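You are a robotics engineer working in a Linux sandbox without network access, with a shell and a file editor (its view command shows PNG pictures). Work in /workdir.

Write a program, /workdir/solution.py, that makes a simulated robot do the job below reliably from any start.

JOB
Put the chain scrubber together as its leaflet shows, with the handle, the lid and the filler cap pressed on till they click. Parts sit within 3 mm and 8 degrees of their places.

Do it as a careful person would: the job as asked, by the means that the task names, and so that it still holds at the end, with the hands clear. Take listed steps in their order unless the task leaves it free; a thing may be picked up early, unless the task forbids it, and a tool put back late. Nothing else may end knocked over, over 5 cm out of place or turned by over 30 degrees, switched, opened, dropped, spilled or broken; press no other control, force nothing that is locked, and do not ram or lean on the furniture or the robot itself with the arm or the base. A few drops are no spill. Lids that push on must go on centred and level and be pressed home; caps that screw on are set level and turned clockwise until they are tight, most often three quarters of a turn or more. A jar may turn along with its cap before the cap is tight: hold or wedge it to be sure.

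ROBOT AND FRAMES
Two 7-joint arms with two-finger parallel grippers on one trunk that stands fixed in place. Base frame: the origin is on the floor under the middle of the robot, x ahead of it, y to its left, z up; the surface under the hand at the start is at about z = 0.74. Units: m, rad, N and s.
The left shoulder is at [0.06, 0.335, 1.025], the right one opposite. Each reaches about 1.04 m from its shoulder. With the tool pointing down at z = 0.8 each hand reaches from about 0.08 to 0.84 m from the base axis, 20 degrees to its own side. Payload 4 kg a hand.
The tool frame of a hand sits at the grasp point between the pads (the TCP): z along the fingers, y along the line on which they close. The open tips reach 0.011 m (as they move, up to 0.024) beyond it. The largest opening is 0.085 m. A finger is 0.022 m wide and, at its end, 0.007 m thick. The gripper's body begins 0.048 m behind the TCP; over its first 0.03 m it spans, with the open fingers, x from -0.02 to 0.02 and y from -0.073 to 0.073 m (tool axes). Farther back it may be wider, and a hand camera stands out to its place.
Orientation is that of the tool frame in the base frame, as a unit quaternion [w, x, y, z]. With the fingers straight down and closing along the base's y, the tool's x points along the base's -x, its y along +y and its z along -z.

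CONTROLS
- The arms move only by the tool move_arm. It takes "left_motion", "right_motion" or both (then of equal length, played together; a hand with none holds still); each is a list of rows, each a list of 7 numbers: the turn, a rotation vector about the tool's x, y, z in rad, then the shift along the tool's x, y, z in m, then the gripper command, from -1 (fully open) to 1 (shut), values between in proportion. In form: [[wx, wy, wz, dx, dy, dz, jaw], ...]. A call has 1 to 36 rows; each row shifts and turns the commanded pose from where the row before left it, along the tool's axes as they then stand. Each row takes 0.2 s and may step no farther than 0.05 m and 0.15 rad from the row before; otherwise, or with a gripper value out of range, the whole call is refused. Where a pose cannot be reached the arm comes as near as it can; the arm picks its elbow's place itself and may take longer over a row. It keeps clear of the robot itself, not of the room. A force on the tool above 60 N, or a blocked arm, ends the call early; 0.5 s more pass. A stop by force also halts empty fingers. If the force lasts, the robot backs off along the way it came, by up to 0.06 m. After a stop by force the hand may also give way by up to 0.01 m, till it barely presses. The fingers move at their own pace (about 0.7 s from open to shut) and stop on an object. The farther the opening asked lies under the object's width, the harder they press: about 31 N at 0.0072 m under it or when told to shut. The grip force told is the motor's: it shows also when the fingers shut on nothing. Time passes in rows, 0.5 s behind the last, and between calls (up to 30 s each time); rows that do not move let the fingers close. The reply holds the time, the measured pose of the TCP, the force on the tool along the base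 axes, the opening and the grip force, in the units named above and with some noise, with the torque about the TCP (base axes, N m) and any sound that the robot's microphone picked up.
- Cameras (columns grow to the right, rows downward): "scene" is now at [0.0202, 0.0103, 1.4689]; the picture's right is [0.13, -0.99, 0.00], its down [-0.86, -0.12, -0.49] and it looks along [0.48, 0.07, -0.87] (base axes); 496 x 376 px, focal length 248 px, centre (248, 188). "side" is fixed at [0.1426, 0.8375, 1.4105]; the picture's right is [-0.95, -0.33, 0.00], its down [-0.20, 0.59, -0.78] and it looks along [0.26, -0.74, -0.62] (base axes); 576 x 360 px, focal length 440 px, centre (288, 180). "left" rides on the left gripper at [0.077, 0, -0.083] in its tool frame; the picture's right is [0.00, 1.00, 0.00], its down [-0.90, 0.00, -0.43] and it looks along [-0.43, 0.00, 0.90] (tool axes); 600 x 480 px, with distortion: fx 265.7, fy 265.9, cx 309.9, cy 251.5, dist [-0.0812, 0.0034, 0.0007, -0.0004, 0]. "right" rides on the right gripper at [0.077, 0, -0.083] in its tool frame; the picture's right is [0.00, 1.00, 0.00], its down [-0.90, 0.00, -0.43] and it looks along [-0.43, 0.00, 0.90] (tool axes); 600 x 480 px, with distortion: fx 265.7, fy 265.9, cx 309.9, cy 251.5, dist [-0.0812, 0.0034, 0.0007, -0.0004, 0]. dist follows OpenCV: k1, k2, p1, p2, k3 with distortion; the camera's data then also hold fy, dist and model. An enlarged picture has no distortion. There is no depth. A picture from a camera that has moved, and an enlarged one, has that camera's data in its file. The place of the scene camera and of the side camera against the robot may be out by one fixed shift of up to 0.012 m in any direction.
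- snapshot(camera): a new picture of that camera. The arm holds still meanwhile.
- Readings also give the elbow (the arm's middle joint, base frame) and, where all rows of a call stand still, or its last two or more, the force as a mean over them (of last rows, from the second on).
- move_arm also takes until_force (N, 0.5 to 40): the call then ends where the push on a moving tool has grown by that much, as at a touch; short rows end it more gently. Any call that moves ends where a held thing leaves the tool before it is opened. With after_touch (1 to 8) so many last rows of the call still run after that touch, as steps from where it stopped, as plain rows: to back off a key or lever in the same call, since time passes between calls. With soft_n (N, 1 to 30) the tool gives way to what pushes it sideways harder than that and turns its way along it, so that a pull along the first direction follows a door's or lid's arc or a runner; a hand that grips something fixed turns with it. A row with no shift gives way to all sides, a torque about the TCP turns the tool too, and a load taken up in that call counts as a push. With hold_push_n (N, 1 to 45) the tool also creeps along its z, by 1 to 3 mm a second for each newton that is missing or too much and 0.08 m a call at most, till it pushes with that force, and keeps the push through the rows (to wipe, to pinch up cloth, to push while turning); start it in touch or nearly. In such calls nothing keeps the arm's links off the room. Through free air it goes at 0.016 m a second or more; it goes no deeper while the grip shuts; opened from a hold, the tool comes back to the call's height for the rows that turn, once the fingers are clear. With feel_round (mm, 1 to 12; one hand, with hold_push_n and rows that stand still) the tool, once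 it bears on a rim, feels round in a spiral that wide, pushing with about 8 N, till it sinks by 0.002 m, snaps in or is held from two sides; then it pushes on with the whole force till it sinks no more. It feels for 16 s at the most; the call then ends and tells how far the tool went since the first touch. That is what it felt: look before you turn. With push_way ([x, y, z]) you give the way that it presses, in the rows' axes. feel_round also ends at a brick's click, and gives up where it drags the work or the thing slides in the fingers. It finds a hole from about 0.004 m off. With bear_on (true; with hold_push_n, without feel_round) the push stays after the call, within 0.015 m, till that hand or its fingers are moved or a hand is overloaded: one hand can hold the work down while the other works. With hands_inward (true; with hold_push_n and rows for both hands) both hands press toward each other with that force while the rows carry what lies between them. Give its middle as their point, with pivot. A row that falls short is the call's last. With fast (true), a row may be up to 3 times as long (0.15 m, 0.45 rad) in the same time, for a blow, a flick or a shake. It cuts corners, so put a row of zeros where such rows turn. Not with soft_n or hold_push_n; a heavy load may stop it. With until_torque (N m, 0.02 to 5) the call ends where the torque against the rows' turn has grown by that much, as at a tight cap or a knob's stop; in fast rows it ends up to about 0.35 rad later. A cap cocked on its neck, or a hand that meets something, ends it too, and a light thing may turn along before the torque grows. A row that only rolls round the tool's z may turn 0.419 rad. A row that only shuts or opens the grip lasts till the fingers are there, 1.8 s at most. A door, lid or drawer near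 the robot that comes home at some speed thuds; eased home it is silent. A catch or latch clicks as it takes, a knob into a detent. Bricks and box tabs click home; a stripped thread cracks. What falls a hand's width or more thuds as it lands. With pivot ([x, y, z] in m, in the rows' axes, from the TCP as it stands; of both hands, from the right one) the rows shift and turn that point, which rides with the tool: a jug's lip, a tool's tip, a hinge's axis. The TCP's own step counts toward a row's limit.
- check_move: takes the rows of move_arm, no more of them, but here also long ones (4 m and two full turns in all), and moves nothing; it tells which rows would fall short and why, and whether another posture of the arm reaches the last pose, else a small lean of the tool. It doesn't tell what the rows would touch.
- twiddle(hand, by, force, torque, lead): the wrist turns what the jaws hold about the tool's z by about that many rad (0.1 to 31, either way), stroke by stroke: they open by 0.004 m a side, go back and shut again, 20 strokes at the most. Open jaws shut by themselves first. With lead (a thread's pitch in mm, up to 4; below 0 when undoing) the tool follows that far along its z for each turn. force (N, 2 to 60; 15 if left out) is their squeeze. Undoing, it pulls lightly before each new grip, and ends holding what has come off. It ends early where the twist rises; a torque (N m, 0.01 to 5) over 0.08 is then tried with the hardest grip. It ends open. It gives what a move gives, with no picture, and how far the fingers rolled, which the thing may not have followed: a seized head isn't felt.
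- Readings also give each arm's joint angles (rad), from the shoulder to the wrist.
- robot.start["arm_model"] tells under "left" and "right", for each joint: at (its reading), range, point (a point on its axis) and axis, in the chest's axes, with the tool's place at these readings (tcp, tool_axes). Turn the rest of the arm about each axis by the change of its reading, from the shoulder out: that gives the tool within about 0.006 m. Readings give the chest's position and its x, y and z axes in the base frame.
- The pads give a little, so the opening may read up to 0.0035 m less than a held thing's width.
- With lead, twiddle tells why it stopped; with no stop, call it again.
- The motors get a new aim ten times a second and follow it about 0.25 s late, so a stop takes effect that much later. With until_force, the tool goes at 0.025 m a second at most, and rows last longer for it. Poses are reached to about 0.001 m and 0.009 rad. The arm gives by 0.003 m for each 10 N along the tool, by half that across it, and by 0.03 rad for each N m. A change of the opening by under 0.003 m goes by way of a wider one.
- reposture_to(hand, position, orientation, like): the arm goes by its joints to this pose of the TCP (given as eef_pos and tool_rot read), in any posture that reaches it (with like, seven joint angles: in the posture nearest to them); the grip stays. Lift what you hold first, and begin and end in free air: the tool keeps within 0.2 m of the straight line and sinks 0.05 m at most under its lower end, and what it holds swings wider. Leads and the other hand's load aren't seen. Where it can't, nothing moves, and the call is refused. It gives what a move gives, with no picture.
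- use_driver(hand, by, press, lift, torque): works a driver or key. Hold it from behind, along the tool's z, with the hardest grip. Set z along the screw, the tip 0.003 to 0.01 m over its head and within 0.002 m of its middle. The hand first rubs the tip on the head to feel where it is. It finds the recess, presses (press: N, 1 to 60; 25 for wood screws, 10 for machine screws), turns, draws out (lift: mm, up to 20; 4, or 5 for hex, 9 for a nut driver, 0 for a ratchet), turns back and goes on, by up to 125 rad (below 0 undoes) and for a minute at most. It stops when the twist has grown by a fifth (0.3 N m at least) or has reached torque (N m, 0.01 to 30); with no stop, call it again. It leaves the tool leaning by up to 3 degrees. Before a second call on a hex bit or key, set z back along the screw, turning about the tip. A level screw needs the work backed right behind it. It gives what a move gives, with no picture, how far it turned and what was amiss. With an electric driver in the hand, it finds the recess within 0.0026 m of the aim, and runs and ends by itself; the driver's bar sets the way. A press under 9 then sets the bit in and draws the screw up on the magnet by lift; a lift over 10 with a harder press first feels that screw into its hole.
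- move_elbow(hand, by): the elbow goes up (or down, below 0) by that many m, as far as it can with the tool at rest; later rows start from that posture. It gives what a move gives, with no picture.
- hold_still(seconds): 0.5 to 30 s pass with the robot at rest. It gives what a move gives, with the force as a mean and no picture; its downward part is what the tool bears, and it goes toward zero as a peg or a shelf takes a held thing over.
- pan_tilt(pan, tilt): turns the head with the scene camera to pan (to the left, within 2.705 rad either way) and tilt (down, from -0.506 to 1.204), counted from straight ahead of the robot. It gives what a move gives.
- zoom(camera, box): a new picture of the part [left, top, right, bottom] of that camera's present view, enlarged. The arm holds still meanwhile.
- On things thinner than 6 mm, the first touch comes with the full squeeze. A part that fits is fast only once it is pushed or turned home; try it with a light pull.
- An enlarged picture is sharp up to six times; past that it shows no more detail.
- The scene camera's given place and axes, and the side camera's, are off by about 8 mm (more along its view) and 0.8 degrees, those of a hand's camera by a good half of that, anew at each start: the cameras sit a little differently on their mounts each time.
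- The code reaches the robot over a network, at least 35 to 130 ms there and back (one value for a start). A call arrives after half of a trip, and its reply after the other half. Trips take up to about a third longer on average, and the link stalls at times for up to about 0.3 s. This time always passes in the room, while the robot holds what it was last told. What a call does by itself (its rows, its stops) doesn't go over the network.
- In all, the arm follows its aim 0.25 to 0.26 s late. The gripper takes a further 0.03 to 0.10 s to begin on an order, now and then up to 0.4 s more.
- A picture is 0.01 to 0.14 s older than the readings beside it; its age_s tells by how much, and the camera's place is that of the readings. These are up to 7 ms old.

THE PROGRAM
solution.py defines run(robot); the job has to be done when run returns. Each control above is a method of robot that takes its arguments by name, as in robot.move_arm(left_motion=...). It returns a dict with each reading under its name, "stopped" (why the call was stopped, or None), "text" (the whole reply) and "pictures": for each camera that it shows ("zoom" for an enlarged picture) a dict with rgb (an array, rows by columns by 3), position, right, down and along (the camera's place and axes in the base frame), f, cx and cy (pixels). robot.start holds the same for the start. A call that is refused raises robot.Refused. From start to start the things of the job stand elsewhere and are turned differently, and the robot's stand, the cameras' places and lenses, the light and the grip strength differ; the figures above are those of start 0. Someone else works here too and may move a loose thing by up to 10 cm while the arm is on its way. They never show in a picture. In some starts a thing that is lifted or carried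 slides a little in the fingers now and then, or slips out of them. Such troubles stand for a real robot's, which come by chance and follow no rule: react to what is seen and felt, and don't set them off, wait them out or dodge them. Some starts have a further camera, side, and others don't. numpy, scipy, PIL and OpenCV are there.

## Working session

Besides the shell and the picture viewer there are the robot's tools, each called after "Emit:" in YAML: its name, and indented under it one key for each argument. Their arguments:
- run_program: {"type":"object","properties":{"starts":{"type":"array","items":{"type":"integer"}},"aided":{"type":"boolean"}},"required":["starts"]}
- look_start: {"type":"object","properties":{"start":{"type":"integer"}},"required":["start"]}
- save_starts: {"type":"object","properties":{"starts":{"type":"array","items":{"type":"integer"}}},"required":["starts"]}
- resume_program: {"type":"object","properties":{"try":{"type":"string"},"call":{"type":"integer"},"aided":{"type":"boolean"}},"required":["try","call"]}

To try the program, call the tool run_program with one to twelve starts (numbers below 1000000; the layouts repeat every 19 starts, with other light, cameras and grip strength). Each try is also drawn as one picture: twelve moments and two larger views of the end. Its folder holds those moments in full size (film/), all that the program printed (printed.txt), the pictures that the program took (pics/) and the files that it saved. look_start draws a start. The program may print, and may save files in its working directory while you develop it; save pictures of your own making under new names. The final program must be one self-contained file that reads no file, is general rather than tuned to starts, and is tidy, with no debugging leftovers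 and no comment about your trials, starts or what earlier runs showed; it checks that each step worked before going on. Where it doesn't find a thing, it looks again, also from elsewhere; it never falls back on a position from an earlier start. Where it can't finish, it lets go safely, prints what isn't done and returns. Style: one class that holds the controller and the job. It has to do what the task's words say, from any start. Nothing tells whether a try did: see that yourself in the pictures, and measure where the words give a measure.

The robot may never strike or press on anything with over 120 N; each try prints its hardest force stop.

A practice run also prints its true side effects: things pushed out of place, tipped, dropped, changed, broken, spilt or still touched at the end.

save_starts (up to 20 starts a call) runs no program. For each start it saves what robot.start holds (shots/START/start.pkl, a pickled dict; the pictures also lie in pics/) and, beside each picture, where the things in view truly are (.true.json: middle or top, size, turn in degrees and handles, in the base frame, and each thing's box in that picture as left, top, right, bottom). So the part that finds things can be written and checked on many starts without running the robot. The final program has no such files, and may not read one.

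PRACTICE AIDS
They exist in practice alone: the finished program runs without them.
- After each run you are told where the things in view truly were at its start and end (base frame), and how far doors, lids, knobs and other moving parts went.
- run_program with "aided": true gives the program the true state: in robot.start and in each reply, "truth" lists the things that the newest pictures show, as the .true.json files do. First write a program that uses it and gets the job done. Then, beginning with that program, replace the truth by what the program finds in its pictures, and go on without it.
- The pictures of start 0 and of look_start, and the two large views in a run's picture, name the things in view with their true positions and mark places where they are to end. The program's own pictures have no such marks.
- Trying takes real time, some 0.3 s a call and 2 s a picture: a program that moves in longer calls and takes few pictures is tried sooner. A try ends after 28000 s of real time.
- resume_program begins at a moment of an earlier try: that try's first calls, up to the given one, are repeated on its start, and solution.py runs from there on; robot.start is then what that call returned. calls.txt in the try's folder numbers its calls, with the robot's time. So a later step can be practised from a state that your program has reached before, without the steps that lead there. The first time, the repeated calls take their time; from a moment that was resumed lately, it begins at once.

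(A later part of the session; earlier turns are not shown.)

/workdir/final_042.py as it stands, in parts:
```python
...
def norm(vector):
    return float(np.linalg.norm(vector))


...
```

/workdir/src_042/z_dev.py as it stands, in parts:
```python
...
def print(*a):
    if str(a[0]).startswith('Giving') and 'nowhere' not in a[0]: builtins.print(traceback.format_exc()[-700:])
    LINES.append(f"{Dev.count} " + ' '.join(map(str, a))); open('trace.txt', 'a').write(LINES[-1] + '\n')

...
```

```bash
cd /workdir
cat > /tmp/chk.py <<'E'
import numpy as np
# body, wheel, wheel, roller, brush, brush, pad, magnet, handle, lid, cap  (x y z yaw)
D={
12:"372 26 766 180;375 29 771 1;338 29 771 -1;310 29 778 180;407 19 776 0;407 38 776 0;433 30 776 180;373 -4 755 0;373 105 773 180;373 29 798 180;373 28 813 0",
13:"429 116 766 -97;422 81 771 -97;427 119 771 -97;418 54 778 -97;420 151 776 0;440 149 776 0;432 175 776 -97;458 112 755 -97;351 125 773 -97;426 116 798 -97;426 116 812 0",
14:"395 5 766 -18;427 -8 771 163;391 3 771 162;453 -16 778 163;357 4 776 0;364 23 776 0;337 22 776 163;403 34 755 163;370 -70 773 -18;394 3 798 162;394 3 812 0",
15:"363 107 766 65;380 137 771 -115;364 103 771 -115;392 162 778 -115;359 70 776 0;341 79 776 0;338 52 776 -116;336 120 755 64;434 74 773 65;365 106 798 -115;365 106 812 0",
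16:"402 -35 766 170;405 -33 771 170;368 -26 771 170;341 -22 778 170;435 -48 776 0;438 -29 776 0;462 -43 776 168;397 -64 755 170;415 43 773 170;402 -32 798 170;402 -32 812 0",
17:"401 119 766 -95;396 85 771 -95;399 122 771 -95;393 57 778 -95;392 156 776 0;412 154 776 0;405 180 776 84;432 116 755 85;323 126 773 -95;399 120 798 85;399 120 812 0",
18:"315 -142 766 127;318 -142 771 -53;296 -113 771 -52;279 -91 778 -52;346 -162 776 0;330 -174 776 0;354 -188 776 -52;291 -161 755 127;377 -94 773 128;317 -140 798 -53;317 -140 812 0",
19:"355 31 766 179;320 34 771 179;358 34 771 179;293 35 778 179;390 42 776 0;389 23 776 0;415 32 776 -1;354 1 755 178;357 110 773 179;355 34 798 -1;355 33 813 0",
20:"402 -40 766 6;399 -43 771 -174;436 -39 771 -174;463 -36 778 -174;368 -56 776 0;366 -36 776 0;341 -48 776 -175;399 -10 755 -174;410 -118 773 6;402 -42 798 -174;402 -42 812 0",
21:"417 81 766 -69;427 48 771 -70;413 83 771 -68;437 22 778 -69;392 109 776 0;411 117 776 0;392 136 776 -69;445 93 755 -69;343 53 773 -69;414 81 799 -69;414 81 814 0",
22:"285 -85 766 -33;282 -86 771 -33;313 -106 771 -33;335 -121 778 -33;260 -60 776 0;249 -76 776 0;235 -54 776 147;302 -60 755 -33;242 -151 773 -33;284 -87 798 147;284 -87 812 0",
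23:"468 115 766 -94;463 79 771 -94;466 117 771 -94;461 53 778 -94;458 150 776 0;478 148 776 0;471 175 776 -94;498 112 755 -94;389 121 773 -94;465 115 798 -94;465 115 812 0"}
N="wheel wheel roller brush brush pad magnet handle lid cap".split()
nom=np.array([(-3,0,771),(35,0,771),(62,0,778),(-35,-10,776),(-35,10,776),(-61,0,776),(0,32.5,755),(0,-76.1,773),(0,0,798),(0,0,812)])
for k,s in D.items():
    A=np.array([r.split() for r in s.split(';')],float); a=np.radians(A[0,3]); R=np.array([[np.cos(a),-np.sin(a)],[np.sin(a),np.cos(a)]])
    L=np.c_[(A[1:,:2]-A[0,:2])@R+(0,2.2),A[1:,2]]; Y=(A[1:,3]-A[0,3]+90)%180-90
    if L[0,0]>L[1,0]: L[[0,1]]=L[[1,0]]
    if L[3,1]>L[4,1]: L[[3,4]]=L[[4,3]]
    e=np.linalg.norm(L-nom,axis=1); Y[[3,4,9]]=0
    print(760000+k,'worst %.1f mm (%s), %.0f deg'%(e.max(),N[e.argmax()],abs(Y).max()))
E
python3 /tmp/chk.py
grep -n '"roller", at' src_030/*.py src_035/*.py src/*.py
cat mont.py; ls runs/043_start760021/pics | tail -8; ls runs/043_start760014/pics | tr '\n' ' '; echo; ls runs/043_start760019/pics | head -70 | tr '\n' ' '
```

```text
760012 worst 1.8 mm (pad), 1 deg
760013 worst 2.9 mm (pad), 0 deg
760014 worst 1.4 mm (magnet), 1 deg
760015 worst 1.7 mm (pad), 1 deg
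760016 worst 1.1 mm (handle), 2 deg
760017 worst 1.1 mm (brush), 1 deg
760018 worst 1.5 mm (pad), 1 deg
760019 worst 1.0 mm (pad), 1 deg
760020 worst 1.1 mm (wheel), 1 deg
760021 worst 2.3 mm (cap), 1 deg
760022 worst 2.4 mm (pad), 0 deg
760023 worst 1.4 mm (brush), 0 deg
src_030/a_geom.py:396:    leaflet_step("roller", at(62, 0, 38) @ pose(turn=(0, -0.33, 0)), at(62, 0, 46, QUARTER)),
src_035/a_geom.py:407:    leaflet_step("roller", at(62, 0, 38) @ pose(turn=(0, -0.33, 0)), at(57, 0, 46, QUARTER)),
src/a_geom.py:408:    leaflet_step("roller", at(62, 0, 38) @ pose(turn=(0, -0.33, 0)), at(57, 0, 46, QUARTER)),
import sys
from PIL import Image, ImageDraw
out=sys.argv[1]; n=int(sys.argv[2]); sc=float(sys.argv[3]); fs=sys.argv[4:]
ims=[Image.open(f).convert('RGB') for f in fs]
ims=[i.resize((int(i.width*sc),int(i.height*sc)),Image.LANCZOS) for i in ims]
w=max(i.width for i in ims);h=max(i.height for i in ims)
W=Image.new('RGB',(w*n,h*((len(ims)+n-1)//n)))
for k,i in enumerate(ims):
    ImageDraw.Draw(i).text((3,3),fs[k].split('/')[-1],fill=(255,0,255))
    W.paste(i,((k%n)*w,(k//n)*h))
W.save(out)
371_zoom.json
371_zoom.png
373_zoom.json
373_zoom.png
374_zoom.json
374_zoom.png
382_zoom.json
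382_zoom.png
000_left.json 000_left.png 000_right.json 000_right.png 000_scene.json 000_scene.png 000_side.json 000_side.png 010_scene.json 010_scene.png 011_zoom.json 011_zoom.png 012_zoom.json 012_zoom.png 013_zoom.json 013_zoom.png 014_zoom.json 014_zoom.png 015_zoom.json 015_zoom.png 016_zoom.json 016_zoom.png 019_zoom.json 019_zoom.png 020_zoom.json 020_zoom.png 022_zoom.json 022_zoom.png 025_zoom.json 025_zoom.png 027_zoom.json 027_zoom.png 030_zoom.json 030_zoom.png 036_zoom.json 036_zoom.png 037_zoom.json 037_zoom.png 039_zoom.json 039_zoom.png 042_zoom.json 042_zoom.png 044_zoom.json 044_zoom.png 047_zoom.json 047_zoom.png 051_scene.json 051_scene.png 052_zoom.json 052_zoom.png 053_zoom.json 053_zoom.png 054_zoom.json 054_zoom.png 055_zoom.json 055_zoom.png 056_zoom.json 056_zoom.png 057_zoom.json 057_zoom.png 060_zoom.json 060_zoom.png 062_zoom.json 062_zoom.png 075_scene.json 075_scene.png 076_zoom.json 076_zoom.png 077_zoom.json 077_zoom.png 078_zoom.json 078_zoom.png 079_zoom.json 079_zoom.png 080_zoom.json 080_zoom.png 081_zoom.json 081_zoom.png 084_zoom.json 084_zoom.png 086_zoom.json 086_zoom.png 089_zoom.json 089_zoom.png 092_zoom.json 092_zoom.png 094_zoom.json 094_zoom.png 102_zoom.json 102_zoom.png 104_zoom.json 104_zoom.png 105_zoom.json 105_zoom.png 115_zoom.json 115_zoom.png 123_zoom.json 123_zoom.png 125_zoom.json 125_zoom.png 128_zoom.json 128_zoom.png 131_zoom.json 131_zoom.png 133_zoom.json 133_zoom.png 141_zoom.json 141_zoom.png 143_zoom.json 143_zoom.png 144_zoom.json 144_zoom.png 153_zoom.json 153_zoom.png 161_zoom.json 161_zoom.png 163_zoom.json 163_zoom.png 165_zoom.json 165_zoom.png 168_zoom.json 168_zoom.png 170_zoom.json 170_zoom.png 172_zoom.json 172_zoom.png 173_zoom.json 173_zoom.png 175_zoom.json 175_zoom.png 178_zoom.json 178_zoom.png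 180_zoom.json 180_zoom.png 182_zoom.json 182_zoom.png 185_zoom.json 185_zoom.png 192_zoom.json 192_zoom.png 194_zoom.json 194_zoom.png 195_zoom.json 195_zoom.png 204_zoom.json 204_zoom.png 212_zoom.json 212_zoom.png 214_zoom.json 214_zoom.png 216_zoom.json 216_zoom.png 218_zoom.json 218_zoom.png 221_zoom.json 221_zoom.png 228_zoom.json 228_zoom.png 230_zoom.json 230_zoom.png 231_zoom.json 231_zoom.png 240_zoom.json 240_zoom.png 247_zoom.json 247_zoom.png 250_zoom.json 250_zoom.png 252_zoom.json 252_zoom.png 254_zoom.json 254_zoom.png 256_zoom.json 256_zoom.png 264_zoom.json 264_zoom.png 266_zoom.json 266_zoom.png 267_zoom.json 267_zoom.png 275_zoom.json 275_zoom.png 283_zoom.json 283_zoom.png 285_zoom.json 285_zoom.png 287_zoom.json 287_zoom.png 290_zoom.json 290_zoom.png 292_zoom.json 292_zoom.png 299_zoom.json 299_zoom.png 301_zoom.json 301_zoom.png 302_zoom.json 302_zoom.png 311_zoom.json 311_zoom.png 318_zoom.json 318_zoom.png 320_zoom.json 320_zoom.png 322_zoom.json 322_zoom.png 325_zoom.json 325_zoom.png 327_zoom.json 327_zoom.png 334_zoom.json 334_zoom.png 336_zoom.json 336_zoom.png 337_zoom.json 337_zoom.png 345_zoom.json 345_zoom.png 354_zoom.json 354_zoom.png 356_zoom.json 356_zoom.png 358_zoom.json 358_zoom.png 361_zoom.json 361_zoom.png 363_zoom.json 363_zoom.png 370_zoom.json 370_zoom.png 372_zoom.json 372_zoom.png 373_zoom.json 373_zoom.png 382_zoom.json 382_zoom.png 389_zoom.json 389_zoom.png 391_zoom.json 391_zoom.png 393_zoom.json 393_zoom.png 396_zoom.json 396_zoom.png 398_zoom.json 398_zoom.png 405_zoom.json 405_zoom.png 407_zoom.json 407_zoom.png 408_zoom.json 408_zoom.png 417_zoom.json 417_zoom.png 425_zoom.json 425_zoom.png 427_zoom.json 427_zoom.png 429_zoom.json 429_zoom.png 431_zoom.json 431_zoom.png 433_zoom.json 433_zoom.png 441_zoom.json 441_zoom.png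 443_zoom.json 443_zoom.png 444_zoom.json 444_zoom.png 452_zoom.json 452_zoom.png 
000_left.json 000_left.png 000_right.json 000_right.png 000_scene.json 000_scene.png 000_side.json 000_side.png 008_scene.json 008_scene.png 009_zoom.json 009_zoom.png 010_zoom.json 010_zoom.png 011_zoom.json 011_zoom.png 012_zoom.json 012_zoom.png 013_zoom.json 013_zoom.png 014_zoom.json 014_zoom.png 017_zoom.json 017_zoom.png 018_zoom.json 018_zoom.png 020_zoom.json 020_zoom.png 023_zoom.json 023_zoom.png 025_zoom.json 025_zoom.png 028_zoom.json 028_zoom.png 034_zoom.json 034_zoom.png 035_zoom.json 035_zoom.png 037_zoom.json 037_zoom.png 040_zoom.json 040_zoom.png 042_zoom.json 042_zoom.png 045_zoom.json 045_zoom.png 049_scene.json 049_scene.png 050_zoom.json 050_zoom.png 051_zoom.json 051_zoom.png 052_zoom.json 052_zoom.png 053_zoom.json 053_zoom.png 054_zoom.json 054_zoom.png 055_zoom.json 055_zoom.png 058_zoom.json 058_zoom.png 060_zoom.json 060_zoom.png 069_zoom.json 069_zoom.png 071_zoom.json 071_zoom.png 072_zoom.json 072_zoom.png 
```

```bash
cd /workdir && mkdir -p v && A=runs/043_start760014/pics; B=runs/043_start760019/pics; C=runs/043_start760021/pics
python3 mont.py v/last43.png 6 0.42 $A/060_zoom.png $A/062_zoom.png $A/084_zoom.png $A/086_zoom.png $A/123_zoom.png $A/163_zoom.png $(ls $B/*_zoom.png | awk -F/ '{n=$NF+0} n>=69 && n<=215' | awk 'NR%3==1' | head -12) $(ls $C/*_zoom.png | tail -12)
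```

```text
(no output)
```

View /workdir/v/last43.png

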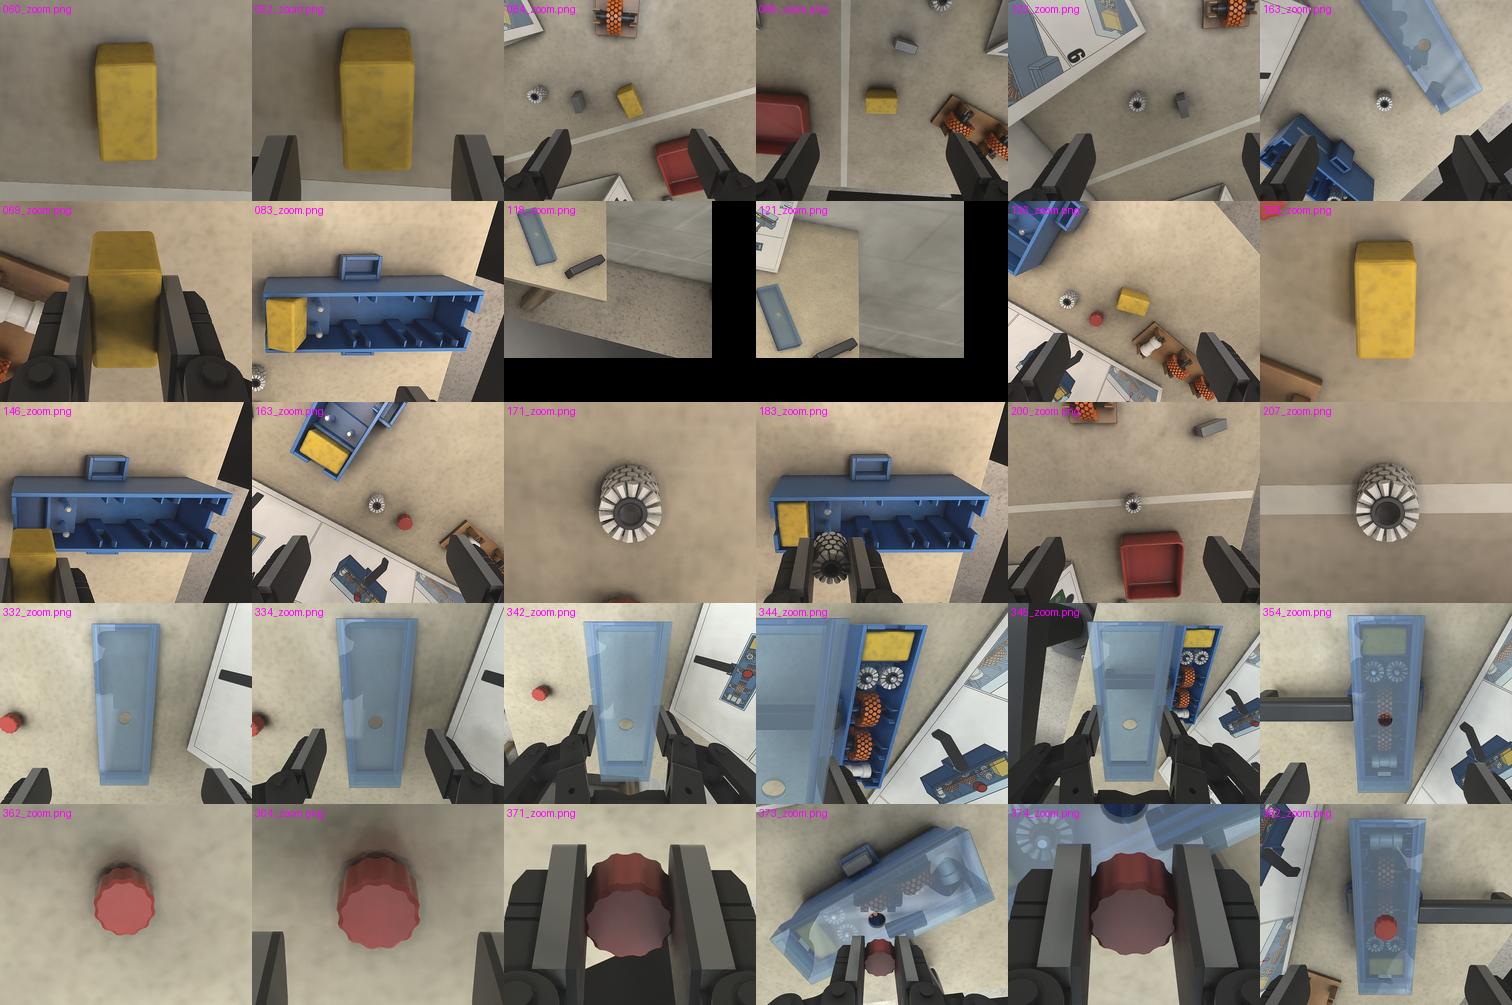

